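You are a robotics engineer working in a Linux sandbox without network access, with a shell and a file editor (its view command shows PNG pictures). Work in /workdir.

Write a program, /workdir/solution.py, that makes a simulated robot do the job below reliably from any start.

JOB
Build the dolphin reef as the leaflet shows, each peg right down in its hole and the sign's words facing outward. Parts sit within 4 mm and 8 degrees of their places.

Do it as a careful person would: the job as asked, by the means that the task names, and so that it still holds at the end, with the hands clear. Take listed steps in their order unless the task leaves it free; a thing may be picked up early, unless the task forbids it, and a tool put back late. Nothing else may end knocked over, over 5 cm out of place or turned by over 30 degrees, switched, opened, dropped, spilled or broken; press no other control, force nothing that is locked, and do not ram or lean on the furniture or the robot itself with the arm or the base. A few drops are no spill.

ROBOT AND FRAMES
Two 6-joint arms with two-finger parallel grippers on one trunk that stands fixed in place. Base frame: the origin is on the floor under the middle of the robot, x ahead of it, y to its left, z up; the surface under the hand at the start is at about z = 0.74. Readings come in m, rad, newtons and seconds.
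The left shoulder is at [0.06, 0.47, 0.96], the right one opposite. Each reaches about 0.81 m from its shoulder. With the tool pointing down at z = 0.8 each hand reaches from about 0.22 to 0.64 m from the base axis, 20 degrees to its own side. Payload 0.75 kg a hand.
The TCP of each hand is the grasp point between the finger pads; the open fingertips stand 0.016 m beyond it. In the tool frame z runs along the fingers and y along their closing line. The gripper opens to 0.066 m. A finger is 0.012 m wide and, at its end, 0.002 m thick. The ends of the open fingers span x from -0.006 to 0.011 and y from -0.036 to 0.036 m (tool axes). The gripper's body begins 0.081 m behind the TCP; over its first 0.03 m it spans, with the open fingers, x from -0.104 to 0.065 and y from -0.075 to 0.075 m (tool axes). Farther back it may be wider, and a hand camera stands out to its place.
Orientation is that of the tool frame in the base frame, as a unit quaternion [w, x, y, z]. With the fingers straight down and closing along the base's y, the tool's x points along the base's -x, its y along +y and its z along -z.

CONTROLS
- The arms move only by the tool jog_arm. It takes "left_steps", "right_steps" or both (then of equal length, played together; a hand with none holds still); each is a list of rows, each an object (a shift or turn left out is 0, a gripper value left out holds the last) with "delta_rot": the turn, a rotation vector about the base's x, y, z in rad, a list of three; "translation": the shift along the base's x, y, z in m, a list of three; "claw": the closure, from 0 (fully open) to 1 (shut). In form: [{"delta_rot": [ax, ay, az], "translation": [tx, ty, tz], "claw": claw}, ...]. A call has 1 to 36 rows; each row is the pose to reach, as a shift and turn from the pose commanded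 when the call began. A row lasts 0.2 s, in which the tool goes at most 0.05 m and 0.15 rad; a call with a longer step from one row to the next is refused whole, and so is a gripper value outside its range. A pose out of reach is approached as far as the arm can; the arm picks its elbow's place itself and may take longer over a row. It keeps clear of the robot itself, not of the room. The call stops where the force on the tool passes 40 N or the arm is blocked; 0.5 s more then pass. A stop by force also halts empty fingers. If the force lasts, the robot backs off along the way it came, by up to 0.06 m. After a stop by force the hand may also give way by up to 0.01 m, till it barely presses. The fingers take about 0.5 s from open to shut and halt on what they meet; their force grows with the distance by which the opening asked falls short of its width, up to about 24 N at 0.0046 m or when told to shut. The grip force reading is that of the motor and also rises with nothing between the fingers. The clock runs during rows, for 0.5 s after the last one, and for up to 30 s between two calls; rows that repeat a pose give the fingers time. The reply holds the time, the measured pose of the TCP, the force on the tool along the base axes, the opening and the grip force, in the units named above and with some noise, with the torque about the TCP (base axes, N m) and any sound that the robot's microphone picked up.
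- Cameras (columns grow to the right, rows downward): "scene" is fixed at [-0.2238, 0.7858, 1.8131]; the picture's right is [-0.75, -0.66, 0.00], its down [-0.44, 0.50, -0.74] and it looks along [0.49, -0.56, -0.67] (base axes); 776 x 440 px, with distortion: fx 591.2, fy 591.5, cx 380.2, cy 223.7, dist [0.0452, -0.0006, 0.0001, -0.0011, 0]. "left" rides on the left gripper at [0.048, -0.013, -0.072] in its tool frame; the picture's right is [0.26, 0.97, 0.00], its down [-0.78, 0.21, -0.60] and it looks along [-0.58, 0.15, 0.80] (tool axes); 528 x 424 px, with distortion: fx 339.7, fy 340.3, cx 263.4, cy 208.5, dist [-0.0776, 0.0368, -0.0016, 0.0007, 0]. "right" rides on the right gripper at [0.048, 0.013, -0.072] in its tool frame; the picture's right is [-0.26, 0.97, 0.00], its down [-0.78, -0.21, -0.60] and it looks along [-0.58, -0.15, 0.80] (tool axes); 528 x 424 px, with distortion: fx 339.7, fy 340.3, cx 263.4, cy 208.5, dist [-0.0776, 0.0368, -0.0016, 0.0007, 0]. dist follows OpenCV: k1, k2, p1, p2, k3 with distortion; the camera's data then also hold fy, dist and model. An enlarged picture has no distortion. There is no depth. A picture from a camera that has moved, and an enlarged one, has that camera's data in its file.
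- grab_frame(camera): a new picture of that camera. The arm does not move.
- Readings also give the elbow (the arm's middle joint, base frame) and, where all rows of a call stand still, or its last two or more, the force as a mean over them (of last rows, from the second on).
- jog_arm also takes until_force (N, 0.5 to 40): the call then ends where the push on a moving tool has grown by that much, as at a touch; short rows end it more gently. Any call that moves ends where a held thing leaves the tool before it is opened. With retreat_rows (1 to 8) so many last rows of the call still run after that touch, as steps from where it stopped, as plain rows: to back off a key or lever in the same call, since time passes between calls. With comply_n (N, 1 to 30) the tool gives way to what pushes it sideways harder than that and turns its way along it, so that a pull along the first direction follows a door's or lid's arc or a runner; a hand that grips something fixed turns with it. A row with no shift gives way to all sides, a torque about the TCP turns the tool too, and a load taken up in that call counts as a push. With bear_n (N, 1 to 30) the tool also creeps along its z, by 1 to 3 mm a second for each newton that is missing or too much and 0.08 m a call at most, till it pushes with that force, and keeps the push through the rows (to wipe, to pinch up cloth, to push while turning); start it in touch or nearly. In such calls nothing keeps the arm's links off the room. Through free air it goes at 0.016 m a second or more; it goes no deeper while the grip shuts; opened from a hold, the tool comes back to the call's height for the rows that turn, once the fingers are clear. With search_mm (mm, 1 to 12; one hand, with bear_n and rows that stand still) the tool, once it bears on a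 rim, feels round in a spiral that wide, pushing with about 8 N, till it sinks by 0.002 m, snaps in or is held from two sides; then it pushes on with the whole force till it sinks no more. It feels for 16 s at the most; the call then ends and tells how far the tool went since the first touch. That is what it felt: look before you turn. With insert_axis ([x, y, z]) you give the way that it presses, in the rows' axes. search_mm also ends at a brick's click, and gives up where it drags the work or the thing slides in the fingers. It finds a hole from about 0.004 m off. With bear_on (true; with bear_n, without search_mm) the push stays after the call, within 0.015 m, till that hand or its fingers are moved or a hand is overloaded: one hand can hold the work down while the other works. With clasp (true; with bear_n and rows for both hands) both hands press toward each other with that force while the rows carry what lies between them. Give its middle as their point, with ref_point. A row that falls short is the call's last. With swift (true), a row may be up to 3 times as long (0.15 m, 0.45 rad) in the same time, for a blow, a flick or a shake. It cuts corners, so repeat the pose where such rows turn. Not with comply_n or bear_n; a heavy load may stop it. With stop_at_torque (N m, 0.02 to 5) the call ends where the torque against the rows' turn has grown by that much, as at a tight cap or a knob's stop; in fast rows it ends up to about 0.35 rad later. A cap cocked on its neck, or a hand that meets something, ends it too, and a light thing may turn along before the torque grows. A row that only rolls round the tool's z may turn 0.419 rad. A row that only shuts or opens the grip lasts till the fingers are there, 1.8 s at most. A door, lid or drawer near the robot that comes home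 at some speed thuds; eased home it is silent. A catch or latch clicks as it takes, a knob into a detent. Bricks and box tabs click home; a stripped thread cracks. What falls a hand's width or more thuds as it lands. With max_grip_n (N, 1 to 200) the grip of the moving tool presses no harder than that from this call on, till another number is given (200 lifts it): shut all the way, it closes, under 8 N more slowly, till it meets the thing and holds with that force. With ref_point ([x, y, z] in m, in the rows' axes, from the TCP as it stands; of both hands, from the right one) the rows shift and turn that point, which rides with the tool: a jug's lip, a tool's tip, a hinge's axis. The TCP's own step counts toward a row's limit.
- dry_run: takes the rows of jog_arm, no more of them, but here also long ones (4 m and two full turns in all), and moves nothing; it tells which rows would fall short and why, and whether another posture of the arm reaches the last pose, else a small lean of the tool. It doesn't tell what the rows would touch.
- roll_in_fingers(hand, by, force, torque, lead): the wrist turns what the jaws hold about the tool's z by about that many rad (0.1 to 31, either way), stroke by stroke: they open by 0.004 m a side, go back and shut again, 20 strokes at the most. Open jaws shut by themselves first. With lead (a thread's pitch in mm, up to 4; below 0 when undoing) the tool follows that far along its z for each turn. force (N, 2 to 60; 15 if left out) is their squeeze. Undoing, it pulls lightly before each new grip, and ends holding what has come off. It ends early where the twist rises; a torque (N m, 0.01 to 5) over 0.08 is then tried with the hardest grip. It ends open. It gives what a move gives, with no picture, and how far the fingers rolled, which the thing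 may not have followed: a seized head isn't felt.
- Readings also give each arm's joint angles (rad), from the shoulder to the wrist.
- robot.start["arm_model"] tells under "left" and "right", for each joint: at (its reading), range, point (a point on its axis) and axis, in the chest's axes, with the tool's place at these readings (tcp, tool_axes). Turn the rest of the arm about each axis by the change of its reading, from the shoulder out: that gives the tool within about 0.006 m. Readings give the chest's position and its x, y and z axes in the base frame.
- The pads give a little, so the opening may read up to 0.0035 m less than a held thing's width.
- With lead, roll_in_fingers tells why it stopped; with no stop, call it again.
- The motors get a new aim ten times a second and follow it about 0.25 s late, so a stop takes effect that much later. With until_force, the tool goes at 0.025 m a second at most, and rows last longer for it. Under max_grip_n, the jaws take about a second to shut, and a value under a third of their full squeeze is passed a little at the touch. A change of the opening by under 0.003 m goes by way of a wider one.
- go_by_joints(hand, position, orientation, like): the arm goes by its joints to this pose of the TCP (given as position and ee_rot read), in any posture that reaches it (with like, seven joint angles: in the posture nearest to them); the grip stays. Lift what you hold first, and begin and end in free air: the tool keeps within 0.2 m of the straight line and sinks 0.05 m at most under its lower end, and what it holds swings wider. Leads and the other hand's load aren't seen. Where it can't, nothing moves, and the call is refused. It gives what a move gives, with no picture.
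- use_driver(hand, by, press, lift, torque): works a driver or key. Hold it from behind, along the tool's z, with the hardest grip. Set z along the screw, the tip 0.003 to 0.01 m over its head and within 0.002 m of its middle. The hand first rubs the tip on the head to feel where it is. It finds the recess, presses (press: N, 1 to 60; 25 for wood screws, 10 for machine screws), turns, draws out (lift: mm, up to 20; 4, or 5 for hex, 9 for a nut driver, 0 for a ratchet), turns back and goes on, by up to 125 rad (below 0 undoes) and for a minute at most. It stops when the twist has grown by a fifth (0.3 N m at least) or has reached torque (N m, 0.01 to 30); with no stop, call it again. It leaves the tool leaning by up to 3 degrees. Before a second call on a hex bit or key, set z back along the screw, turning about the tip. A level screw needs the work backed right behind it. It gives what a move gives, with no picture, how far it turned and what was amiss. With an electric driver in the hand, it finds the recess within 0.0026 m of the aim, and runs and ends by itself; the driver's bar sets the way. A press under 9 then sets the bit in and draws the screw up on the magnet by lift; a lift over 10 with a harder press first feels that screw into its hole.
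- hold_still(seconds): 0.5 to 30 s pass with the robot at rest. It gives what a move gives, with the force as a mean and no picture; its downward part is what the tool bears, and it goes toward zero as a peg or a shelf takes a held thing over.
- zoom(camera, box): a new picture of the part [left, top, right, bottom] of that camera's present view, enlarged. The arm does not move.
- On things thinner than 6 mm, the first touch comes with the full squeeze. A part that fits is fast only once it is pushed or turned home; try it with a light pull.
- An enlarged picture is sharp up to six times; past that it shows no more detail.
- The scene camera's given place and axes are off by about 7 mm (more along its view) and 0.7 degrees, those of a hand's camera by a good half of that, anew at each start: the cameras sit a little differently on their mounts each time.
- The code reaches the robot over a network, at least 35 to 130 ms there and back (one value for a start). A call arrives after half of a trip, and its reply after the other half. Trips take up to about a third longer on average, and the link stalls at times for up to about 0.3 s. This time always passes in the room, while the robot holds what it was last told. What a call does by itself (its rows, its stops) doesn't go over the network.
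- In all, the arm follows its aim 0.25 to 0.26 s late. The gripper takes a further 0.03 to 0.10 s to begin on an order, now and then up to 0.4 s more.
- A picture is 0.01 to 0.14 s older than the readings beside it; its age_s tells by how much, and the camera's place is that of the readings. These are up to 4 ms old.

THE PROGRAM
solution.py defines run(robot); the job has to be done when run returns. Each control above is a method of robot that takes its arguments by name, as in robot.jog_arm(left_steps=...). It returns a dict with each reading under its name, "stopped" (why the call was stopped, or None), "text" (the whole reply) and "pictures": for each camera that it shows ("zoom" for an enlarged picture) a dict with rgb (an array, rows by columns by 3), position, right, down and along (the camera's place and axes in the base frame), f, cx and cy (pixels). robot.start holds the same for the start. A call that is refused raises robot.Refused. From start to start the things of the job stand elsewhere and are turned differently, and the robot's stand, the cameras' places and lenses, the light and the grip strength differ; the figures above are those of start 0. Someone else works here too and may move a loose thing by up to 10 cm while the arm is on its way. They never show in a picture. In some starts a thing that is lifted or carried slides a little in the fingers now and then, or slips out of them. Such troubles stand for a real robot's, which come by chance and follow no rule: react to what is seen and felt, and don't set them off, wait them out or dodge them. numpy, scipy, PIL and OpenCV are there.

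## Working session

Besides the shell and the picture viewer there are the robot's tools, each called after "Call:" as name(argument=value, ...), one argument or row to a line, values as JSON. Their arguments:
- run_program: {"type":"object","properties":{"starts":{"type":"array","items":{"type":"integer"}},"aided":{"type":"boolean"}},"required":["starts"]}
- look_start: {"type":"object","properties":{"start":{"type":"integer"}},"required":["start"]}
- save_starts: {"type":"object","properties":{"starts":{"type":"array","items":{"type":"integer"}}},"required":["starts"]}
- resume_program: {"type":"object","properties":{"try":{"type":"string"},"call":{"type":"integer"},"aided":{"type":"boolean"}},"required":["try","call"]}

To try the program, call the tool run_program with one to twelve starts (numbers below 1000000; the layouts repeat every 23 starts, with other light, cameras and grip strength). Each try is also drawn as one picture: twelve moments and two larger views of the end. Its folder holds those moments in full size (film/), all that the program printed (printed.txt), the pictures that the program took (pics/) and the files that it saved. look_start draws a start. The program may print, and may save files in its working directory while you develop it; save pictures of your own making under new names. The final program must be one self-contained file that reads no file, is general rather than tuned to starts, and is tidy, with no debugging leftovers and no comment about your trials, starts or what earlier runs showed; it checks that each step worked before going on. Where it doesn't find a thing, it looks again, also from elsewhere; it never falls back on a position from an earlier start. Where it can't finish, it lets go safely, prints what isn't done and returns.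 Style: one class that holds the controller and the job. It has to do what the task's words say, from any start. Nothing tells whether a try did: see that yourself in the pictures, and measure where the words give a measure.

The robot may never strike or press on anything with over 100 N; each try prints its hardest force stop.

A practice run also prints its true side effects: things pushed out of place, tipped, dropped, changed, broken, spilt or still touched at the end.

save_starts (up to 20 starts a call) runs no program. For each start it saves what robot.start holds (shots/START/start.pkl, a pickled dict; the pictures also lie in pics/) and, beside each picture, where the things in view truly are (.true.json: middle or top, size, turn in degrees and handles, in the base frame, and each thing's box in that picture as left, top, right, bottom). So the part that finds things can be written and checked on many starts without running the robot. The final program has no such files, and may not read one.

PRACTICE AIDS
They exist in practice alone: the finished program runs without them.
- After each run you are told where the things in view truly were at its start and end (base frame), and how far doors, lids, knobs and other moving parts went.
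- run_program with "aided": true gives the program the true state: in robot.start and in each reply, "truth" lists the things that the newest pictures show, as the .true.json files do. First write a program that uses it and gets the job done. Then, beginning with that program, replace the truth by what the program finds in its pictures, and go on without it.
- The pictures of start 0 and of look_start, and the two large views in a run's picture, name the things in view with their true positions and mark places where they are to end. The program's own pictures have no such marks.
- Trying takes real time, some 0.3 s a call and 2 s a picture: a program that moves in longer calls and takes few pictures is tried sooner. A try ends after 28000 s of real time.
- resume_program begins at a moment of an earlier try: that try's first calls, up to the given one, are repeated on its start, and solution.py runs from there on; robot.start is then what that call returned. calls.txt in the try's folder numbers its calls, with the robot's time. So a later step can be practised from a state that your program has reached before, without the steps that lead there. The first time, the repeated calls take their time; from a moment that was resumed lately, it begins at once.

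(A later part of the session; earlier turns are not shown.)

```bash
cd /workdir && cat src/h_find.py src/i_job.py
```

```text
    # ------------------------------------------------------------ finding

    def forget(self, name):
        """Gives a thing up for lost; what stands in its holes will be found again along with it."""
        spot = self.middle(name)
        for child in [child for child in self.things() if self.parent[child] == name]:
            rider = name, self.local[child]
            self.forget(child)
            self.riders[child] = rider
        self.last_seen = spot
        for record in (self.local, self.parent, self.riders):
            record.pop(name, None)

    def support(self, point):
        """The height of what lies under a point: a fixture's top or the table."""
        for name in set(FIXTURES) & set(self.local):
            if distances(self.fields[name], apply(inv(self.place(name)), point) * (1, 1, 0) - 0.01 * UP) < 0:
                return self.place(name)[2, 3]
        return TABLE

    def watch(self, camera, part=None, at=None, size=None):
        """Takes a picture and fits the camera to its own fingers and to all that stands still, but for the part."""
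        view = self.look(camera, at, size)
        if at is None:
            self.fit([view], [finger for finger, (hand, _) in FINGERS.items() if hand == camera], 0.35)
        self.fit([view], [name for name in self.things() if name != part and self.parent[name] not in HANDS], 0.3)
        return view

    def blobs(self, view, name):
        """Places on the bench where the view shows a thing's colour and nothing known accounts for it."""
        solid, camera, cell = self.solids[name], self.place(view.camera), 4 * MM
        x, y = np.meshgrid(np.arange(0.18, 0.86, cell), np.arange(-0.7, 0.62, cell))
        grid = np.dstack([x, y, np.full(x.shape, TABLE + 0.02)])
        pixels = project(view, apply(inv(camera), grid)).astype(np.float32)
        colours = cv2.remap(blurred(view, 2), pixels.clip(-9, 2000), None, cv2.INTER_LINEAR, None, cv2.BORDER_REPLICATE)
        score = likeness(colours, solid.coat) * np.all((pixels > 0) & (pixels < view.size), -1)
        solids, *balls = self.screens(view.camera)
        if name in LEAFLET:
            around = cv2.medianBlur(colours.clip(0, 255).astype(np.uint8), 25)
            score *= np.minimum(norm(np.log((colours + 15) / (around + 15.0))) / 0.4, 1) ** 2
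            solids = {other: solid for other, solid in solids.items() if other not in FIXTURES}
        tinted = score > 0.1
        score[tinted] *= in_sight((solids, *balls), camera[:3, 3], 1.05 * grid[tinted] - 0.05 * camera[:3, 3])
        score, spots = cv2.GaussianBlur(score, (0, 0), 10 if name in FIXTURES else 3.5), []
        while score.max() > 0.2 and len(spots) < 6:
            spots.append(grid.reshape(-1, 3)[score.argmax()])
            score[norm(grid - spots[-1]) < max(solid.radius, 0.05)] = 0
        return spots

    def guesses(self, view, name, spot, turns):
        """The few best new poses near a spot, of those turned so, as (score, name, pose)."""
        solid, camera, floor, found = self.solids[name], self.place(view.camera), self.support(spot), []
        eye, pixel = camera[:3, 3], project(view, apply(inv(camera), spot))
        stride, pitch = (6 * MM, solid.radius / 20) if name in FIXTURES else (1.6 * MM, solid.radius / 10)
        step, count = int(np.clip(view.f / norm(spot - eye) * stride, 1, 6)), int(solid.radius / stride) + 3

        def centred(R, pixel):
            T, ray = resting(solid, R, floor * UP), camera[:3, :3] @ np.r_[pixel - view.centre, view.f]
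            return shift(*(eye + ray * (apply(T, solid.centre) - eye)[2] / ray[2])[:2], 0) @ T

        for R in turns:
            T = inv(camera) @ centred(R, pixel)
            points, normals, edges = outline(solid, inv(T)[:3, 3], pitch)
            scores = shift_scores(view, *pixel_gradients(view, T, points, normals)[:2], solid.paint[edges], step, count)
            offset = step * (np.array(np.unravel_index(scores.argmax(), scores.shape)[::-1]) - count)
            T = centred(R, pixel + offset)
            if name not in self.local or norm(apply(T, solid.centre) - self.middle(name)) > 0.04:
                found.append((scores.max(), name, T))
        return sorted(found, key=lambda guess: -guess[0])[:5]

    def try_guess(self, view, name, T, on=None):
        """How well a thing agrees with the view once it is fitted from a guess, and the belief then.

        The guess has it loose, or in a hole of another thing. A fixture counts only with what stands in its holes.
        """
        prior, tilted, names = self.belief(), T[2, 2] < 0.9999, [name]
        handicap = 0.02 * tilted + (SURE_FIT - GOOD_FIT) * (name in self.local)
        if on:
            self.put(name, on, T, (0.5, 0.5, 4), 2)
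        else:
            self.put(name, None, T, 0.05, 0.05)
            level = pose(T[:3, :3].T, self.solids[name].centre)
            self.loosen(name, (60, 60, 8 * tilted), (10 * tilted, 10 * tilted, 12), level)
        for part in LEAFLET:
            if part in self.riders and self.riders[part][0] in names and part not in self.local:
                self.put(part, *self.riders[part], (0.5, 0.5, 0.2), (1, 1, 1.5))
                names.append(part)
        guess, results = self.belief(), []
        for step in (6, 3):
            self.refine([view], names, guess, np.zeros(STATES), step)
            own, *riders = (self.agreement(view, other) for other in names)
            results.append((min(own, 0.2 + max(riders, default=1)) - handicap, self.belief()))
        self.believe(prior)
        return max(results, key=lambda result: result[0])

    def kin(self, name):
        """The missing things and the loose parts that have the same paint as this one."""
        coat = self.solids[name].coat
        return [other for other in self.missing() + self.loose_parts() if self.solids[other].coat == coat]

    def identify(self, view, names, spot, least=GOOD_FIT):
        """Finds which of some things the view shows near a spot, if any, and how it stands, lies or leans."""
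        guesses, best = [], (least, self.belief())
        for name in names:
            turns = rz(np.arange(-135, -40, 5) * DEG) if name in FIXTURES else [
                rz(yaw * DEG) @ R for R in self.rests[name] for yaw in range(0, 360, 15)]
            guesses += self.guesses(view, name, spot, turns)
            for on, T in (hole_of(table, name) for table in (LEAFLET, DRYING) if name in table):
                if on in self.local and norm((self.place(on) @ T)[:2, 3] - spot[:2]) < 0.15:
                    best = max(best, self.try_guess(view, name, T, on), key=lambda result: result[0])
        for scatter in (0.3, 0.15, 0):
            guesses = sorted(guesses, key=lambda guess: -guess[0])[:6]
            fair = max([0.22] + [0.8 * guess[0] for guess in guesses])
            fits = [self.try_guess(view, name, T) for score, name, T in guesses if score > fair]
            best = max([best, *fits], key=lambda result: result[0])
            if best[0] > SURE_FIT or fair < 0.3 or names[0] in FIXTURES or not scatter:
                break
            guesses = [leaning for _, name, T in guesses[:4] for leaning in self.guesses(
                view, name, apply(T, self.solids[name].centre),
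                Rotation.from_rotvec(self.random.normal(0, scatter, (40, 3))).as_matrix() @ T[:3, :3])[:2]]
        self.believe(best[1])
        return best[0] > least

    def agreement(self, view, name, whole=True):
        """How well a thing's outline lies on the view's edges; taken as a whole, less where much of it is hidden."""
        trace = self.trace(view, name, self.screens(view.camera))
        if trace is None:
            return 0
        step = int(np.clip(0.7 * MM / trace.pixel_size, 1, 3))
        edges = find_edges(view, trace.pixels, trace.directions, trace.paints, step, 4)
        sureness = match_edges(*edges, np.zeros(len(trace.pixels)), 1.5 * step)[1]
        return sureness.mean() * (min(1, 0.3 + trace.share) if whole else 1)

    def missing(self):
        return [name for name in (*FIXTURES, *LEAFLET) if name not in self.local and name not in self.riders]

    def wanted(self):
        """The missing things, but for those that have been searched for in vain and are not needed yet."""
        return set(self.missing()) - self.unfound

    def review(self, view, part=None):
        """Forgets the loose things, other than the part, that should be in plain view and are not."""
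        for trace in self.traces([view], [name for name in self.things() if not self.parent[name] and name != part]):
            if trace.share > 0.6 and len(trace.points) > 30 and self.agreement(view, trace.name) < POOR_FIT:
                self.forget(trace.name)

    def scan(self, camera):
        """Looks for the missing things with one camera from where it is, paint by paint."""
        if camera in HANDS:
            self.open_wide(camera)
        view = self.watch(camera)
        self.review(view)
        for coat in dict.fromkeys(self.solids[name].coat for name in self.missing()):
            tried = []
            for _ in range(7):
                names = [name for name in self.missing() if self.solids[name].coat == coat]
                spots = names and [s for s in self.blobs(view, names[0]) if all(norm(s - t) > 0.04 for t in tried)]
                if not spots or len(tried) > len(names) + 1:
                    break
                closer = view if names[0] in FIXTURES else self.look(camera, spots[0], 0.22)
                if not self.identify(closer, self.kin(names[0]), spots[0]):
                    tried.append(spots[0])

    def survey(self):
        """Looks over the bench from above its near edge till nothing is missing."""
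        for hand, y, yaw in LOOKOUTS:
            if self.missing() and not self.held(hand):
                camera = pose(rz(yaw * DEG) @ ry(146 * DEG) @ rz(np.pi / 2), (0.2, y, 1.16))
                self.travel(hand, self.joints_for(hand, camera @ inv(self.local[f"{hand} camera"])))
                self.scan(hand)

    def free_hand(self, spot):
        """The empty hand on the side of a spot, or else the other."""
        hand = "right" if spot[1] < 0 else "left"
        return OTHER[hand] if self.held(hand) else hand

    def scan_over(self, spot):
        """Looks for the missing things from steeply above a spot."""
        hand = self.free_hand(spot)
        goal = self.viewpoint(hand, np.array([[*spot[:2], TABLE + 0.05]]), None, 0.3, lambda sight: 3 * sight[..., 2])
        if goal is not None:
            self.travel(hand, goal)
            self.scan(hand)

    def search(self, *needed):
        """Looks for the missing things from one place after another, first where one was last seen."""
        if not set(needed) <= set(self.local):
            self.unfound.clear()
        spots = [np.array([x, y]) for y in np.linspace(-0.5, 0.5, 7) for x in (0.35, 0.52, 0.68)]
        looks = [self.survey, functools.partial(self.scan, "scene")]
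        if self.last_seen is not None:
            spots.sort(key=lambda spot: norm(spot - self.last_seen[:2]))
            looks.insert(0, functools.partial(self.scan_over, self.last_seen))
        for look in looks + [functools.partial(self.scan_over, spot) for spot in spots]:
            if self.wanted():
                look()
        if self.wanted():
            self.unfound = set(self.missing())
            raise Trouble(f"cannot find the {' or the '.join(self.missing())}")

    def read_sign(self, view):
        """Turns the sign's frame round where the view shows its words on the other face; tells whether it did."""
        T, camera = self.place("sign"), self.place(view.camera)
        facing = unit(apply(inv(T), camera[:3, 3]))[1]
        grid = np.stack(np.meshgrid(np.arange(-28, 29), [4 * np.sign(facing)], [7, 12, 13, 14, 19]), -1)[0]
        points = apply(T, grid * MM)
        pixels = project(view, apply(inv(camera), points)).astype(np.float32)
        shown = in_sight(self.screens(view.camera), camera[:3, 3], points.reshape(-1, 3), "sign").reshape(-1, 5).all(1)
        shown &= np.all((pixels > 0) & (pixels < view.size), (1, 2))
        if abs(facing) < 0.35 or shown.mean() < 0.4 or self.agreement(view, "sign", whole=False) < 0.3:
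            return False
        light = np.log(cv2.remap(blurred(view, 2), pixels[shown], None, cv2.INTER_LINEAR).sum(-1) + 15)
        worded = np.median(light[:, ::4].mean(1) - light[:, 1:4].mean(1)) > 0.06
        if worded == (facing < 0):
            return False
        self.put("sign", self.parent["sign"], self.local["sign"] @ pose(rz(np.pi)), 1.5, 1.5)
        return True

    def locate(self, view, part):
        """Fits a part to a view, and identifies it anew where it fits badly; tells whether it is there."""
        self.fit([view], [part])
        fit, before, spot = self.agreement(view, part, whole=False), self.belief(), self.middle(part)
        if self.parent[part]:
            return fit > POOR_FIT
        if fit < SURE_FIT:
            self.forget(part)
            if self.identify(view, self.kin(part), spot, max(fit + 0.05, GOOD_FIT)):
                return True
            self.believe(before)
        return fit > 0.3

    def inspect(self, part):
        """Takes a close look at a part, from its flat side if it may be, and searches for it if it has gone."""
        for _ in range(4):
            self.search(part)
            T, spot = self.place(part), self.middle(part)
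            hand = self.free_hand(spot)
            goal = self.viewpoint(hand, apply(T, self.corners[part]), part, 0.26,
                                  lambda sight: 3 * np.abs(sight[..., 2] + 0.7) - 2 * np.abs(sight @ T[:3, 1]))
            if goal is None:
                return
            self.travel(hand, goal)
            self.open_wide(hand)
            self.review(self.watch(hand, part), part)
            if part in self.local:
                self.loosen(part, (1, 1, 0.3), (0.5, 0.5, 2), pose(T[:3, :3].T))
                view = self.look(hand, spot, 0.2)
                if not self.locate(view, part):
                    self.forget(part)
                elif part == "sign":
                    self.read_sign(view)
            if part in self.local and not self.wanted():
                return
        raise Trouble(f"the {part} cannot be made out")

    # ------------------------------------------------------------ handling

    def home_in(self, hand, goal, stride=0.008):
        """Glides to a pose, and again while the readings show the tool off it."""
        for _ in range(3):
            self.glide(hand, goal, stride)
            if norm((self.place(hand) - goal)[:3, 3]) < 1.8 * MM:
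                break

    def confirm(self, hand, part, expected):
        """Fits a part to the hand's own picture, and makes sure that it is still where it was expected."""
        view = self.watch(hand, part)
        self.fit([view], [part])
        moved = norm(apply(self.place(part), self.corners[part]) - apply(expected, self.corners[part])).max()
< truncated lines 271-295 >
...rs and draws the hand back along them, as far as there is room."""
        self.set_opening(hand, max(self.grip[hand].opening, self.opening[hand]))
        way = self.place(hand) @ shift(0, 0, -np.linspace(0, STANDOFF, 14))
        q = self.joints_for(hand, way)
        steps = np.cumprod(joint_room(q) > -0.06).sum()
        if steps > 1:
            self.glide(hand, way[steps - 1])

    def track(self, hand, views, mm, degrees):
        """Fits the held part, which may have slid and turned so much, or far more; tells whether it is made out."""
        part, prior, best = self.held(hand), self.belief(), None
        if self.opening[hand] < 2 * MM:
            raise Trouble(f"the {part} has slipped out of the {hand} hand")
        hold = inv(self.local[part]) @ shift(*FINGERTIP)
        by_faces = part not in ROUND_PARTS and abs(hold[1, 1]) > 0.9
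        if by_faces:
            squaring = rot(np.cross(hold[:3, 1], (0, np.sign(hold[1, 1]), 0)))
            hold = pose(squaring @ hold[:3, :3], hold[:3, 3] * (1, 0, 1))
        for pivot in (None, 0, -20, 20, -40, 40, -65, 65):
            tips = hold @ pose(ry((pivot or 0) * DEG))
            slide, swing = (mm, degrees) if pivot is None else (5, 10)
            across, tilt = (0.2, 0.8) if by_faces else (slide / 2, swing / 2)
            self.believe(prior)
            self.put(part, hand, shift(*FINGERTIP) @ inv(tips), 0, 0)
            self.loosen(part, (slide, across, slide), (tilt, swing, tilt), tips)
            quality = self.fit(views, [part]) - (0 if pivot is None else 0.15 if pivot else 0.04)
            if best is None or quality > best[0]:
                best = quality, self.belief()
            if best[0] > (SURE_FIT if pivot is None else 0.3):
                break
        self.believe(best[1])
        return best[0] > POOR_FIT

    def check_hold(self, hand, mm, degrees):
        self.track(hand, [self.watch(hand)], mm, degrees)

    def carry(self, hand, T):
        self.travel(hand, self.joints_for(hand, T @ inv(self.local[self.held(hand)])))

    def nudge(self, part):
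        """Pushes a loose part with the shut fingertips."""
        hand, expected = self.free_hand(self.middle(part)), self.place(part)
        (above, start, _, end, away), after = self.plan_nudge(hand, part)
        self.travel(hand, self.joints_for(hand, expected @ above))
        self.confirm(hand, part, expected)
        self.set_opening(hand, 0)
        self.home_in(hand, self.place(part) @ start)
        self.glide(hand, self.place(part) @ end, 0.004, relax=False)
        self.glide(hand, self.place(part) @ away)
        self.put(part, None, after, 4, 5)

    def pick(self, part, careful):
        """Takes a part up from where it is; gives the hand that holds it, or None where no hand can take it."""
        if careful or not self.parent[part]:
            self.inspect(part)
        _, hand, grip = self.plan_pick(part)
        if hand:
            self.tried_grips[part].append(grip.hold)
            self.grasp(hand, part, grip)
            self.glide(hand, shift(0, 0, 0.033) @ self.place(hand), 0.005)
            self.check_hold(hand, 2, 6)
        return hand

    def make_room(self, part):
        """Lays aside what keeps the hands from a part, or else pushes the part round a little."""
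        if (other := self.blocker(part)) and (hand := self.pick(other, careful=True)):
            self.lay_down(hand)
        elif not self.parent[part]:
            self.nudge(part)

    def hand_over(self, giver, part, meeting, grip):
        """Holds a part out at the meeting pose for the other hand to take."""
        self.carry(giver, meeting)
        self.check_hold(giver, 0.5, 1.5)
        self.grasp(OTHER[giver], part, grip)
        self.let_go(giver)
        self.check_hold(OTHER[giver], 2, 4)

    def lay_down(self, hand):
        """Leaves the hand's part at rest on the table."""
        part, T = self.held(hand), self.plan_laying(hand)
        self.carry(hand, shift(0, 0, 0.035) @ T)
        self.glide(hand, T @ inv(self.local[part]), 0.005)
        self.attach(part, None)
        self.loosen(part, 3, 5)
        self.let_go(hand)

    def empty_hands(self, keep=None):
        for hand in HANDS:
            if self.held(hand) not in (None, keep):
                self.lay_down(hand)

    # ------------------------------------------------------------ pegging

    def peg_error(self, part):
        """The twist from the mouth of a part's hole to the tip of its peg."""
        return to_twist(inv(self.seat(part)) @ self.place(part) @ PEG_TIP)

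    def move_peg(self, hand, part, height, stride, relax=True):
        """Glides the peg's tip to a height over the mouth of its hole."""
        self.glide(hand, self.seat(part) @ shift(0, 0, height + PEG_LENGTH) @ inv(self.local[part]), stride, relax)

    def post_observer(self, hand, part, across):
        """Sets the other hand's camera where it sees the peg and its hole, across one camera's line of sight."""
        seat, observer = self.seat(part), OTHER[hand]
        line = unit((seat - self.place(f"{across} camera"))[:3, 3] * (1, 1, 0))
        goal = self.viewpoint(observer, apply(seat, block((-15, 15), (-8, 8), (2, 40)) * MM), part, 0.2,
                              lambda sight: 2 * np.abs(sight @ line) + 3 * np.abs(sight[..., 2] + 0.45))
        if goal is not None:
            self.travel(observer, goal)
        self.open_wide(observer)
        self.watch(observer, part)

    def peg_views(self, hand, part):
        """Both hands' pictures of a part at its hole."""
        return [self.watch(OTHER[hand], part, apply(self.seat(part), 0.03 * UP), 0.13), self.watch(hand, part)]

    def watch_peg(self, hand, part):
        """Fits the held part and what it goes into to both hands' pictures."""
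        views, on = self.peg_views(hand, part), LEAFLET[part][0]
        if max(self.agreement(view, on, whole=False) for view in views) < POOR_FIT:
            self.forget(on)
            raise Trouble(f"the {on} is not where it was expected")
        if not self.track(hand, views, 1, 2):
            raise Trouble(f"the {part} cannot be made out in the {hand} hand")
        if part == "sign" and self.read_sign(views[0]):
            raise Trouble("the sign's words face inward")
        q = self.joints_for(hand, self.seat(part) @ inv(self.local[part]))
        if joint_room(q) < -0.06 or self.clearance(hand, q[None], ignore=(part,), alone=True) < -6 * MM:
            raise Trouble(f"the {part} cannot be pushed home as it is held")

    def line_up(self, hand, part, offset):
        """Steers the peg's tip over its hole, mostly by the light joints, and lets the arm's weight bring it down."""
        way = np.zeros(6)
        for _ in range(16):
            q, error = self.joints[hand], self.peg_error(part) - np.r_[offset, np.zeros(4)]
            J = adjoint(inv(self.local[part] @ PEG_TIP)) @ joint_twists(hand, q)
            sinking = J[:, 1] / J[2, 1]
            if error[2] < 0:
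                return
            if error[2] < 2.5 * MM and norm((error - error[2] * sinking)[:2]) < 0.45 * MM and way[1] > 0.5:
                self.read(self.robot.hold_still(seconds=float(1 + 2 * error[2] / MM)))
                if self.peg_error(part)[2] > error[2] - 0.3 * MM:
                    return
                continue
            weights = np.array([1, 1, 0.5, 0.02, 0.02, 0.03])
            A, miss = J * weights[:, None], weights * (min(error[2] - 0.2 * MM, 2 * MM) * sinking - error)
            step = 0.8 * np.linalg.solve(A.T @ A + np.diag(np.square([0.03, 0.05, 0.08, 0.01, 0.01, 0.01])), A.T @ miss)
            step[1] = max(step[1], 0)
            new = np.where(np.abs(step) * norm(A.T) > 0.15 * MM, np.sign(step), way)
            lead = friction_lead(hand, q, new) - friction_lead(hand, q, way)
            self.send(hand, [tool_pose(hand, solve_arm(hand, self.aim[hand]) + step + lead)] * 2)
            way = new

    def insert(self, hand, part, seat):
        """Finds the hole with the peg, pushes the part right down and lets go of it."""
        self.carry(hand, shift(0, 0, 0.035) @ seat)
        self.post_observer(hand, part, across=hand)
        self.check_hold(hand, 0.5, 1.5)
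        for attempt in range(9):
            self.move_peg(hand, part, 7 * MM, 0.005)
            if attempt in (3, 6):
                self.post_observer(hand, part, across=OTHER[hand])
            self.watch_peg(hand, part)
            if norm((self.peg_error(part) - (0, 0, 7 * MM, 0, 0, 0)) * (1, 1, 0.7, 0.08, 0.08, 0.08)) > 2.5 * MM:
                self.move_peg(hand, part, 7 * MM, 0.005)
            self.line_up(hand, part, 0.5 * MM * np.sqrt(max(attempt - 1, 0)) * rz(2.4 * attempt)[:2, 0])
            self.move_peg(hand, part, -10 * MM, 0.003, relax=False)
            if self.peg_error(part)[2] < -6.5 * MM:
                self.move_peg(hand, part, -PEG_LENGTH - 5 * MM, 0.003, relax=False)
                self.loosen(hand, 1.5, 0.4)
                self.watch_peg(hand, part)
                if self.is_seated(part, 2.5 * MM):
                    self.follow(hand, [self.joints_for(hand, self.place(part) @ inv(self.local[part]))])
                    self.attach(part, LEAFLET[part][0])
                    self.let_go(hand)
                    return
        raise Trouble(f"the peg of the {part} does not go into its hole")

    def is_seated(self, part, gap=1.3 * MM):
        error = to_twist(inv(self.seat(part)) @ self.place(part))
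        return norm(error[:2]) < 2.5 * MM and abs(error[2]) < gap and norm(error[3:]) < 6 * DEG

    def open_wide(self, hand):
        if self.opening[hand] < WIDE_OPEN - 4 * MM and self.clearance(hand, self.joints[hand][None], WIDE_OPEN) > 0.01:
            self.set_opening(hand, WIDE_OPEN)

    # ------------------------------------------------------------ the job

    def install(self, part, careful):
        """Takes a part to its hole, from hand to hand where need be, and checks that it stands there."""
        hand = self.parent[part] if self.parent[part] in HANDS else self.pick(part, careful)
        if hand is None:
            self.make_room(part)
            raise Trouble(f"no hand could take the {part} as it was")
        for _ in range(6):
            target, grip = self.plan_next(hand, part)
            if grip is None:
                break
            self.hand_over(hand, part, target, grip)
            hand = OTHER[hand]
        else:
            raise Trouble(f"no hand gets a useful hold of the {part}")
        self.insert(hand, part, target)
        self.loosen(part, (0.5, 0.5, 1), 1.5)
        if self.fit(self.peg_views(hand, part), [part]) < POOR_FIT or not self.is_seated(part):
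            raise Trouble(f"the {part} is not right down in its hole")

    def recover(self, keep):
        """After a trouble: sees what the hands still hold, gets them clear, and empties them of all but one part."""
        self.read(self.robot.hold_still(seconds=1.5))
        for hand in sorted(HANDS, key=lambda hand: bool(self.held(hand))):
            if self.held(hand) and self.opening[hand] < 2 * MM:
                self.forget(self.held(hand))
            if self.clearance(hand, self.joints[hand][None]) < 0.01:
                if self.held(hand) or hand not in self.grip:
                    self.glide(hand, shift(0, 0, 0.025) @ self.place(hand), 0.005)
                else:
                    self.let_go(hand)
            self.take_up_command(hand)
            if self.held(hand):
                self.check_hold(hand, 2, 6)
        self.empty_hands(keep)

    def attempt(self, step, *arguments):
        """Runs a step; tells whether it worked, and prints why not."""
        try:
            step(*arguments)
        except (Trouble, self.robot.Refused) as trouble:
            print(f"Trouble: {trouble}.")
            return False
        return True

    def prepare(self):
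        """Finds the base, the boards and the parts."""
        for hand in HANDS:
            self.take_up_command(hand)
        self.travel("left", REST["left"])
        self.search("base")
        self.bench = self.place("base")

    def take_stock(self):
        """Makes sure that the parts that were put in are still taken to stand in their holes."""
        if out := [part for part in self.done if part not in self.local or not self.is_seated(part)]:
            self.done = [part for part in self.done if part not in out]
            raise Trouble(f"not in its hole any more: {', '.join(out)}")

    def next_part(self, part, careful):
        """Puts a part in, unless it is in already; a careful try takes nothing about it on trust."""
        self.empty_hands(keep=part)
        self.search(part, *self.done, "base")
        self.take_stock()
        if careful and self.parent[part] == LEAFLET[part][0]:
            self.inspect(part)
        if self.parent[part] in HANDS or not self.is_seated(part):
            self.install(part, careful)
        self.done.append(part)

    def check_reef(self):
        """Looks the reef over with both hands; a part that does not stand in its hole counts as not done."""
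        doubtful = set()
        for hand in HANDS:
            goal = self.viewpoint(hand, np.array([self.middle(part) for part in LEAFLET]) + 0.08 * UP, None, 0.3,
                                  lambda sight: 3 * np.abs(sight[..., 2] + 0.5) - sight[..., 0])
            if goal is not None:
                self.travel(hand, goal)
                self.open_wide(hand)
                view = self.watch(hand)
                for trace in self.traces([view], LEAFLET):
                    if trace.share > 0.5:
                        self.loosen(trace.name, (0.2, 0.2, 0.7), 0.5)
                        if self.fit([view], [trace.name]) < POOR_FIT or not self.is_seated(trace.name):
                            doubtful.add(trace.name)
        for part in doubtful:
            self.inspect(part)
        self.take_stock()

    def withdraw(self):
        for hand in HANDS:
            self.travel(hand, REST[hand])

    def build(self):
        """Puts the parts in, in the leaflet's order, trying each several times."""
        tries = dict.fromkeys(LEAFLET, 0)
        going = any(self.attempt(self.prepare) for _ in range(2))
        while going and len(self.done) < len(LEAFLET):
            part = next(part for part in LEAFLET if part not in self.done)
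            if not self.attempt(self.next_part, part, tries[part] > 0):
                self.attempt(self.recover, part if tries[part] % 3 < 2 else None)
            elif len(self.done) == len(LEAFLET):
                self.attempt(self.check_reef)
            tries[part] += 1
            going = tries[part] < 9 or part in self.done
        self.attempt(self.empty_hands)
        self.attempt(self.withdraw)
        left_over = [part for part in LEAFLET if part not in self.done]
        print(f"Not done: {', '.join(left_over)}." if left_over else "The dolphin reef is built.")
```

View /workdir/runs/021_start176/film.png

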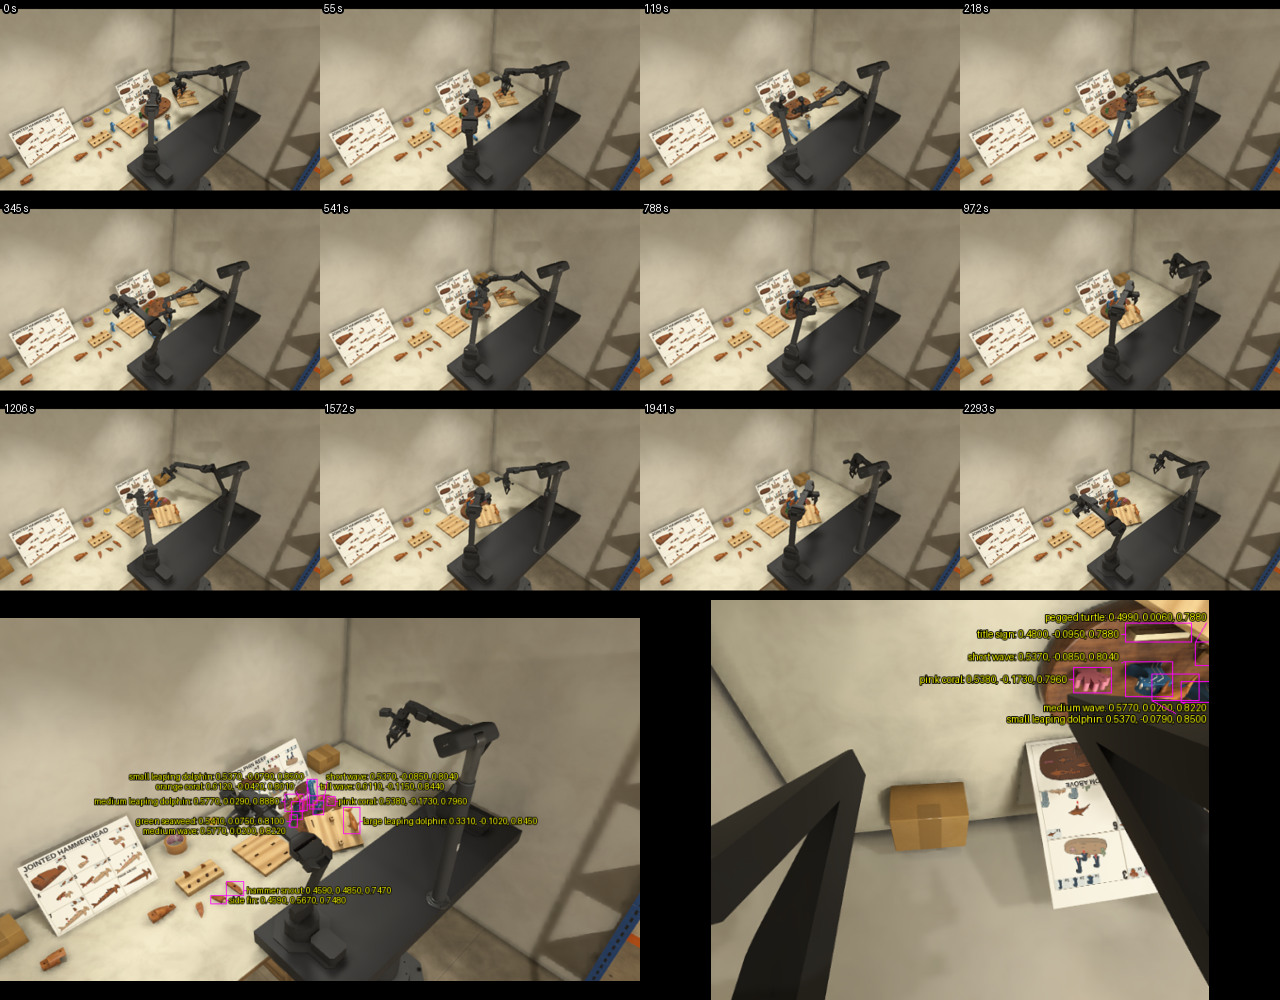

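```bash
cd /workdir && cat dev/sh.py | head -60; grep -n "" runs/021_start176/dev.txt | awk -F'[][]' '$2>=515 && $2<=625' | cut -c1-200 | head -150
```

```text
from off import *
R=Run(sys.argv[1]); ims=[]
for a in sys.argv[2:]:
    if a[0]=='c': v=R.view(int(a[1:])); ims.append(label(np.clip(v.image[:,:,::-1],0,255).astype(np.uint8),a)); continue
    for v in R.at(int(a.strip('b')),'before' if 'b' in a else 'after'): ims.append(label(overlay(R.b,v,scale=int(os.environ.get('Z',1))),a))
sheet(ims,int(os.environ.get('C',3)))
10:[6 17s]   identify#9 [ 53.2 -44.8  76. ] False turtle 0.20 turtle 0.17 turtle 0.16 turtle 0.13 2.7s
74:[52 116s]   fit#56 l all 0.67 [-0.  -0.   0.4 -0.1 -0.  -0. ]
75:[52 116s]   agree base 0.69
76:[52 116s]   agree base 0.78
77:[52 116s]   fit#57 r seaweed 0.73 [-1.1 -0.4 -0.1 -0.4  1.2 -0.6]
78:[52 116s]    watch_peg [  0.1   0.3 -12.7  -0.7   0.8   0.1] hold [-1.1  0.  -0.9 -0.6 -1.1 -0.1]
79:[56 121s]   fit#58 r all 0.77 [-0.1  0.1 -0.  -0.   0.   0. ]
80:[57 121s]   fit#60 l all 0.66 [ 0.2 -0.1  0.3 -0.  -0.  -0. ]
81:[57 121s]   fit#61 r seaweed 0.76 [-0.3 -0.2 -0.1  0.9 -0.7 -0.1]
82:[57 121s]  SEATED [  0.    0.2 -12.8   0.1   0.    0.2]
83:[57 121s] INSTALL pink coral
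84:[57 121s]  plan_pick 7.76 left 2.7s
85:[57 121s]  grasp left pink coral at [-18.   0.  21.] z [ 0.3  0.  -0.9] y [ 0. -1.  0.] open 32.00
86:[59 132s]   travel right [ 2. -3. 17.  0. 15.  0.] gap 30 0.1s
87:[62 142s]   travel left [ 4.  4. 18.  4.  9. 16.] gap 30 0.1s
737:[515 845s]   fit#398 r all 0.48 [-0.   0.5  0.9 -0.1 -0.1  0. ]
738:[515 845s]   agree short wave 0.68
739:[515 845s]   agree short wave 0.64
740:[515 845s]   fit#399 l small dolphin 0.40 [-0.2 -0.1 -0.2 -0.3  0.2  0. ]
741:[515 845s]   fit#400 l small dolphin 0.41 [-0.2 -0.2 -0.2 -1.   0.4  0.2]
742:[515 845s]    watch_peg [ -0.6   0.7 -13.3   0.3   0.3  -0.1] hold [-0.6 -0.3 -0.5  2.4 -0.4 -3.1]
743:[519 853s]   fit#401 l all 0.65 [ 0.1  0.2  0.1 -0.  -0.   0. ]
744:[520 853s]   fit#403 r all 0.54 [-0.2 -0.6 -1.1 -0.   0.1 -0. ]
745:[520 853s]   fit#404 l small dolphin 0.46 [ 0.1 -0.3  0.4  0.8 -0.1  1.4]
746:[520 853s]  SEATED [  0.1   0.9 -13.    1.2   0.2   1.5]
747:[520 853s] INSTALL medium dolphin
748:[520 853s]  plan_pick 6.55 right 0.1s
749:[520 853s]  grasp right medium dolphin at [23.4  3.4 22.7] z [-0.1  0.8 -0.5] y [ 0.1 -0.5 -0.9] open 41.00
750:[522 862s]   travel left [ 0. -3. 17.  0. 15.  0.] gap 30 0.0s
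751:[524 871s]   travel right [  8.   3.  24. -19.   9.  11.] gap 30 0.1s
752:[525 871s]   fit#406 r all 0.49 [ 0.7  0.8  1.2  0.2 -0.1 -0. ]
753:[525 871s]   fit#407 r medium dolphin 0.64 [-0.1  0.3 -0.2  0.1  0.   0. ]
754:[525 871s]   agree medium dolphin 0.62
755:[530 878s]   fit#409 r all 0.57 [ 0.2  0.1  0.3 -0.  -0.1  0.1]
756:[530 878s]   fit#410 r medium dolphin 0.54 [-0.1  0.1 -0.1  0.1  0.1  0.1]
757:[530 878s]   agree medium dolphin 0.57
758:[534 883s]   closed 21.00 of 21.00 [ 0.9  0.   0.2  0.   0.4 -0. ]
759:[536 886s]   fit#412 r all 0.27 [0. 0. 0. 0. 0. 0.]
760:[536 886s]   fit#413 r medium dolphin 0.52 [-3.1  0.2  0.4 -3.1  1.7 -2.7]
761:[536 886s]   fit#414 r medium dolphin 0.53 [-3.7  0.9  0.3 -2.7  1.9 -2.3]
762:[536 886s]   hold [ 3.2 -0.2 -0.6  2.8 -0.9 -3.2] 21.00
763:[537 891s] FAILED next_part Trouble('the right arm was stopped: stopped in row 18 (right hand): the held thing left the tool; the commanded pose is now the measured one') ['f', 'next_part', 'insta
764:[537 891s] RECOVER medium dolphin
765:[539 894s]  forget medium dolphin by recover
766:[541 899s]   travel right [  7.   5.  11.  -1.  11. -24.] gap 30 0.0s
767:[543 901s]   fit#416 r all 0.49 [-1.2  1.4 -0.4  0.2  0.1  0.1]
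768:[544 901s]   identify#417 [35.6 -2.4 76. ] False medium dolphin 0.29 medium dolphin 0.29 medium dolphin 0.29 medium dolphin 0.28 2.8s
769:[545 901s]   identify#418 [ 24.4 -10.4  76. ] False medium dolphin 0.29 medium dolphin 0.28 medium dolphin 0.28 medium dolphin 0.27 2.5s
770:[546 901s]   identify#419 [ 30.4 -12.4  76. ] False medium dolphin 0.29 medium dolphin 0.28 medium dolphin 0.27 medium dolphin 0.27 3.5s
771:[548 918s]   travel right [ 3. -5. 20. -0. 17. -0.] gap 30 0.1s
772:[549 918s]   fit#421 r all 0.13 [0. 0. 0. 0. 0. 0.]
773:[549 918s]  forget dolphin board by review
774:[549 918s]  forget large dolphin by forget
775:[549 918s]   identify#422 [ 26.8 -58.4  76. ] False dolphin board 0.0s
776:[550 918s]   identify#423 [ 50.8 -20.8  76. ] False medium dolphin 0.19 medium dolphin 0.17 medium dolphin 0.17 medium dolphin 0.17 1.4s
777:[551 918s]   identify#424 [60.8 -8.8 76. ] False medium dolphin 0.16 medium dolphin 0.16 medium dolphin 0.15 medium dolphin 0.15 0.9s
778:[552 918s]   identify#425 [ 28.4 -13.2  76. ] False medium dolphin 0.11 medium dolphin 0.09 medium dolphin 0.09 medium dolphin 0.09 0.9s
779:[553 926s]   travel right [11.  2. 13. -0. 18.  6.] gap 30 0.0s
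780:[554 926s]   fit#427 r all 0.38 [ 0.1 -0.3 -0.6 -0.  -0.   0. ]
781:[554 926s]   identify#428 [36.4 -2.  76. ] False dolphin board 0.27 dolphin board 0.27 large dolphin 0.20 dolphin board 0.17 0.6s
782:[554 926s]   identify#429 [85.6 49.6 76. ] False dolphin board 0.3s
783:[554 926s]   identify#430 [ 42.  -16.4  76. ] False large dolphin 0.23 large dolphin 0.20 large dolphin 0.18 dolphin board 0.17 0.6s
784:[555 926s]   identify#431 [ 34.8 -11.6  76. ] False medium dolphin 0.28 medium dolphin 0.28 medium dolphin 0.27 medium dolphin 0.27 2.4s
785:[556 926s]   identify#432 [44.8 -3.6 76. ] False medium dolphin 0.45 medium dolphin 0.41 medium dolphin 0.39 medium dolphin 0.38 2.5s
786:[557 926s]   identify#433 [ 41.2 -12.8  76. ] False medium dolphin 0.26 medium dolphin 0.26 medium dolphin 0.26 medium dolphin 0.26 2.2s
787:[558 939s]   travel left [ 8. -2. 18.  0. 17.  5.] gap 30 0.0s
788:[559 939s]   fit#435 l all 0.68 [-0.5 -0.2  0.  -0.   0.1  0. ]
789:[559 939s]   identify#436 [32.4  0.  76. ] False dolphin board 0.32 dolphin board 0.32 dolphin board 0.30 dolphin board 0.16 0.5s
790:[559 939s]   identify#437 [85.6 46.8 76. ] False dolphin board 0.14 dolphin board 0.14 dolphin board 0.14 dolphin board 0.13 0.4s
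791:[560 939s]   identify#438 [45.6 55.6 76. ] False medium dolphin 0.19 medium dolphin 0.18 medium dolphin 0.17 medium dolphin 0.16 0.8s
792:[561 939s]   identify#439 [50.4  9.2 76. ] False medium dolphin 0.19 medium dolphin 0.17 medium dolphin 0.17 medium dolphin 0.16 0.9s
793:[562 939s]   identify#440 [43.6 47.6 76. ] False medium dolphin 0.32 medium dolphin 0.28 medium dolphin 0.24 medium dolphin 0.22 0.8s
794:[563 946s]   travel left [ 2. -5. 20. -0. 17. -2.] gap 30 0.0s
795:[564 946s]   fit#442 l all 0.77 [-0.3 -0.3 -0.4 -0.   0.1 -0. ]
796:[564 946s]   identify#443 [61.2 52.  76. ] False dolphin board 0.20 dolphin board 0.18 dolphin board 0.18 dolphin board 0.16 0.6s
797:[564 946s]   identify#444 [85.6 52.  76. ] False dolphin board 0.09 dolphin board 0.09 large dolphin 0.03 large dolphin 0.00 0.2s
798:[565 946s]   identify#445 [80. 50. 76.] False medium dolphin 0.18 medium dolphin 0.18 medium dolphin 0.18 medium dolphin 0.18 0.8s
799:[566 946s]   identify#446 [46.8 48.4 76. ] False medium dolphin 0.27 medium dolphin 0.27 medium dolphin 0.26 medium dolphin 0.26 2.4s
800:[567 946s]   identify#447 [65.6 52.  76. ] False medium dolphin 0.18 medium dolphin 0.17 medium dolphin 0.14 medium dolphin 0.14 0.9s
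801:[568 954s]   travel right [ 8. -3. 18. -0. 17.  5.] gap 30 0.0s
802:[569 954s]   fit#449 r all 0.34 [-1.3 -1.   0.8  0.   0.1  0.1]
803:[569 954s]   identify#450 [ 40.8 -14.   76. ] False dolphin board 0.26 dolphin board 0.26 dolphin board 0.26 dolphin board 0.25 0.6s
804:[569 954s]   identify#451 [27.2 -6.8 76. ] False dolphin board 0.26 dolphin board 0.25 dolphin board 0.16 dolphin board 0.16 0.4s
805:[570 954s]   identify#452 [ 48.4 -18.4  76. ] False medium dolphin 0.16 medium dolphin 0.15 medium dolphin 0.15 medium dolphin 0.14 0.9s
806:[571 954s]   identify#453 [45.2 -9.6 76. ] False medium dolphin 0.24 medium dolphin 0.23 medium dolphin 0.18 medium dolphin 0.17 2.3s
807:[572 954s]   identify#454 [ 64.4 -17.6  76. ] False medium dolphin 0.24 medium dolphin 0.21 medium dolphin 0.20 medium dolphin 0.20 0.9s
808:[573 964s]   travel left [11.  3. 12.  0. 18.  4.] gap 30 0.0s
809:[574 964s]   fit#456 l all 0.43 [-0.2  0.8  0.8  0.1  0.  -0. ]
810:[574 964s]   identify#457 [36.4 -2.  76. ] False dolphin board 0.23 dolphin board 0.23 dolphin board 0.23 dolphin board 0.23 0.6s
811:[574 964s]   identify#458 [ 42.8 -16.   76. ] False dolphin board 0.39 dolphin board 0.39 dolphin board 0.24 dolphin board 0.23 0.6s
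812:[575 964s]   identify#459 [44.4 -8.4 76. ] True medium dolphin 0.50 medium dolphin 0.48 medium dolphin 0.48 medium dolphin 0.47 2.7s
813:[576 972s]   travel right [-1. -5. 20. -1. 18. -4.] gap 30 0.0s
814:[577 972s]   identify#462 [ 25.2 -70.   76. ] False dolphin board 0.1s
815:[577 972s]   identify#463 [ 85.6 -54.   76. ] False dolphin board 0.06 dolphin board 0.05 dolphin board 0.04 dolphin board 0.04 0.4s
816:[577 972s]   identify#464 [ 85.6 -69.6  76. ] False dolphin board 0.0s
817:[578 972s]   fit#466 s all 0.40 [ -2.8 -18.7 -11.3  -0.5   0.1  -0. ]
818:[578 972s]   identify#467 [34.8 -6.  76. ] False dolphin board 0.22 dolphin board 0.21 dolphin board 0.20 dolphin board 0.18 0.9s
819:[578 972s]   identify#468 [60.4 58.4 76. ] False dolphin board 0.36 dolphin board 0.32 dolphin board 0.32 dolphin board 0.32 0.3s
820:[578 972s]   identify#469 [85.6 52.8 76. ] False dolphin board 0.37 dolphin board 0.37 dolphin board 0.37 dolphin board 0.32 0.4s
821:[579 980s]   travel left [ 7.  7. 10.  0.  8. 12.] gap 30 0.0s
822:[580 980s]   fit#471 l all 0.71 [ 0.6 -0.6 -0.5  0.1 -0.  -0. ]
823:[581 984s]   travel right [ 4.  3. 14.  3. 12.  7.] gap 30 0.0s
824:[582 984s]   fit#473 r all 0.38 [-0.8 -1.   0.5  0.   0.   0.1]
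825:[583 988s]   travel right [ 3.  6. 11.  4. 10. 16.] gap 30 0.0s
826:[584 988s]   fit#475 r all 0.33 [-1.2 -0.2  2.1 -0.   0.2  0. ]
827:[584 988s]   identify#476 [ 59.2 -39.6  76. ] False dolphin board 0.1s
828:[585 991s]   travel left [ 6.  3. 14.  0. 12. 14.] gap 30 0.0s
829:[586 991s]   fit#478 l all 0.73 [-0.1 -0.2  0.1 -0.   0.   0. ]
830:[586 991s]   identify#479 [61.2 61.6 76. ] False dolphin board 0.26 dolphin board 0.26 dolphin board 0.26 dolphin board 0.26 0.4s
831:[586 991s]   identify#480 [60.8 46.  76. ] False dolphin board 0.26 dolphin board 0.26 dolphin board 0.26 dolphin board 0.14 0.6s
832:[586 991s]   identify#481 [85.6 51.2 76. ] False large dolphin 0.13 large dolphin 0.12 dolphin board 0.12 dolphin board 0.11 0.6s
833:[587 996s]   travel left [10.  2. 16.  2. 11. 12.] gap 30 0.0s
834:[588 996s]   fit#483 l all 0.55 [ 0.4  0.2 -0.  -0.   0.  -0. ]
835:[588 996s]   identify#484 [36.8 -1.6 76. ] False dolphin board 0.32 dolphin board 0.18 dolphin board 0.18 dolphin board 0.18 1.0s
836:[588 996s]   identify#485 [ 42.4 -16.   76. ] False dolphin board 0.20 dolphin board 0.20 dolphin board 0.19 dolphin board 0.19 1.0s
837:[589 1002s]   travel left [ 4.  5. 12.  2.  9. 19.] gap 30 0.0s
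838:[590 1002s]   fit#487 l all 0.70 [ 0.6 -0.6  0.3 -0.1 -0.1 -0.1]
839:[590 1002s]   identify#488 [62.4 49.2 76. ] False dolphin board 0.19 dolphin board 0.19 dolphin board 0.19 dolphin board 0.19 0.7s
840:[591 1006s]   travel right [ 4.  3. 16.  5. 14. 18.] gap 30 0.0s
841:[592 1006s]   identify#491 [ 39.2 -13.2  76. ] False dolphin board 0.15 dolphin board 0.15 dolphin board 0.15 dolphin board 0.15 0.8s
842:[592 1006s]   identify#492 [ 31.6 -47.2  76. ] False dolphin board 0.1s
843:[592 1006s]   identify#493 [ 42.8 -36.4  76. ] False dolphin board 0.0s
844:[593 1010s]   travel left [ 5.  2. 16.  4. 14. 23.] gap 30 0.0s
845:[594 1010s]   fit#495 l all 0.83 [ 0.4  0.6  0.3  0.1 -0.1  0. ]
846:[594 1010s]   identify#496 [32.8  7.6 76. ] False large dolphin 0.10 dolphin board 0.03 dolphin board 0.03 dolphin board 0.03 0.5s
847:[595 1014s]   travel right [ 4.  2. 15. -1. 13. 14.] gap 30 0.0s
848:[596 1014s]   identify#499 [ 42.  -41.2  76. ] False dolphin board 0.0s
849:[596 1014s]   identify#500 [ 85.6 -63.2  76. ] False dolphin board 0.06 dolphin board 0.06 large dolphin 0.02 large dolphin 0.02 0.2s
850:[597 1017s]   travel right [ 2.  4. 13.  1. 10. 16.] gap 30 0.0s
851:[598 1017s]   identify#503 [ 56.8 -52.   76. ] False large dolphin 0.02 dolphin board 0.00 large dolphin 0.00 dolphin board 0.00 0.2s
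852:[599 1020s]   travel left [ 5.  2. 15. -2. 12. 24.] gap 30 0.0s
853:[600 1020s]   fit#505 l all 0.81 [ 0.2  0.2  0.2  0.  -0.  -0. ]
854:[600 1020s]   identify#506 [56.8 53.6 76. ] False dolphin board 0.29 dolphin board 0.29 dolphin board 0.29 dolphin board 0.29 0.5s
855:[601 1024s]   travel right [ 6.  1. 17. -0. 15. 19.] gap 30 0.0s
856:[602 1024s]   identify#509 [ 28.8 -39.6  76. ] False large dolphin 0.04 large dolphin 0.03 large dolphin 0.02 large dolphin 0.02 0.7s
857:[602 1024s]   identify#510 [ 27.6 -63.2  76. ] False dolphin board 0.0s
858:[603 1027s]   travel left [ 3.  4. 13. -1. 10. 20.] gap 30 0.0s
859:[604 1027s]   fit#512 l all 0.84 [ 0.5  0.2  0.4 -0.  -0.1  0. ]
860:[604 1027s]   identify#513 [61.2 61.6 76. ] False dolphin board 0.21 dolphin board 0.21 dolphin board 0.21 dolphin board 0.21 0.6s
861:[604 1027s]   identify#514 [61.2 46.  76. ] False dolphin board 0.21 dolphin board 0.21 dolphin board 0.21 dolphin board 0.21 0.6s
862:[605 1031s]   travel left [ 5.  1. 17. -0. 15. 21.] gap 30 0.0s
863:[606 1031s]   fit#516 l all 0.78 [ 0.3 -0.2 -0.1 -0.  -0.  -0. ]
864:[607 1034s]   travel right [ 1.  2. 15. -1. 13. 19.] gap 30 0.0s
865:[608 1034s]   identify#519 [ 43.6 -61.2  76. ] False dolphin board 0.0s
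866:[608 1034s]   identify#520 [ 30.8 -70.   76. ] False dolphin board 0.0s
867:[608 1034s]   identify#521 [ 58.4 -56.8  76. ] False dolphin board 0.0s
868:[609 1037s]   travel right [ 0.  4. 14. -1. 10. 21.] gap 30 0.0s
869:[610 1037s]   identify#524 [ 56.4 -61.6  76. ] False dolphin board 0.0s
870:[610 1037s]   identify#525 [ 43.2 -69.6  76. ] False dolphin board 0.0s
871:[611 1040s]   travel right [-0. -0. 18. -0. 14. 21.] gap 30 0.0s
```

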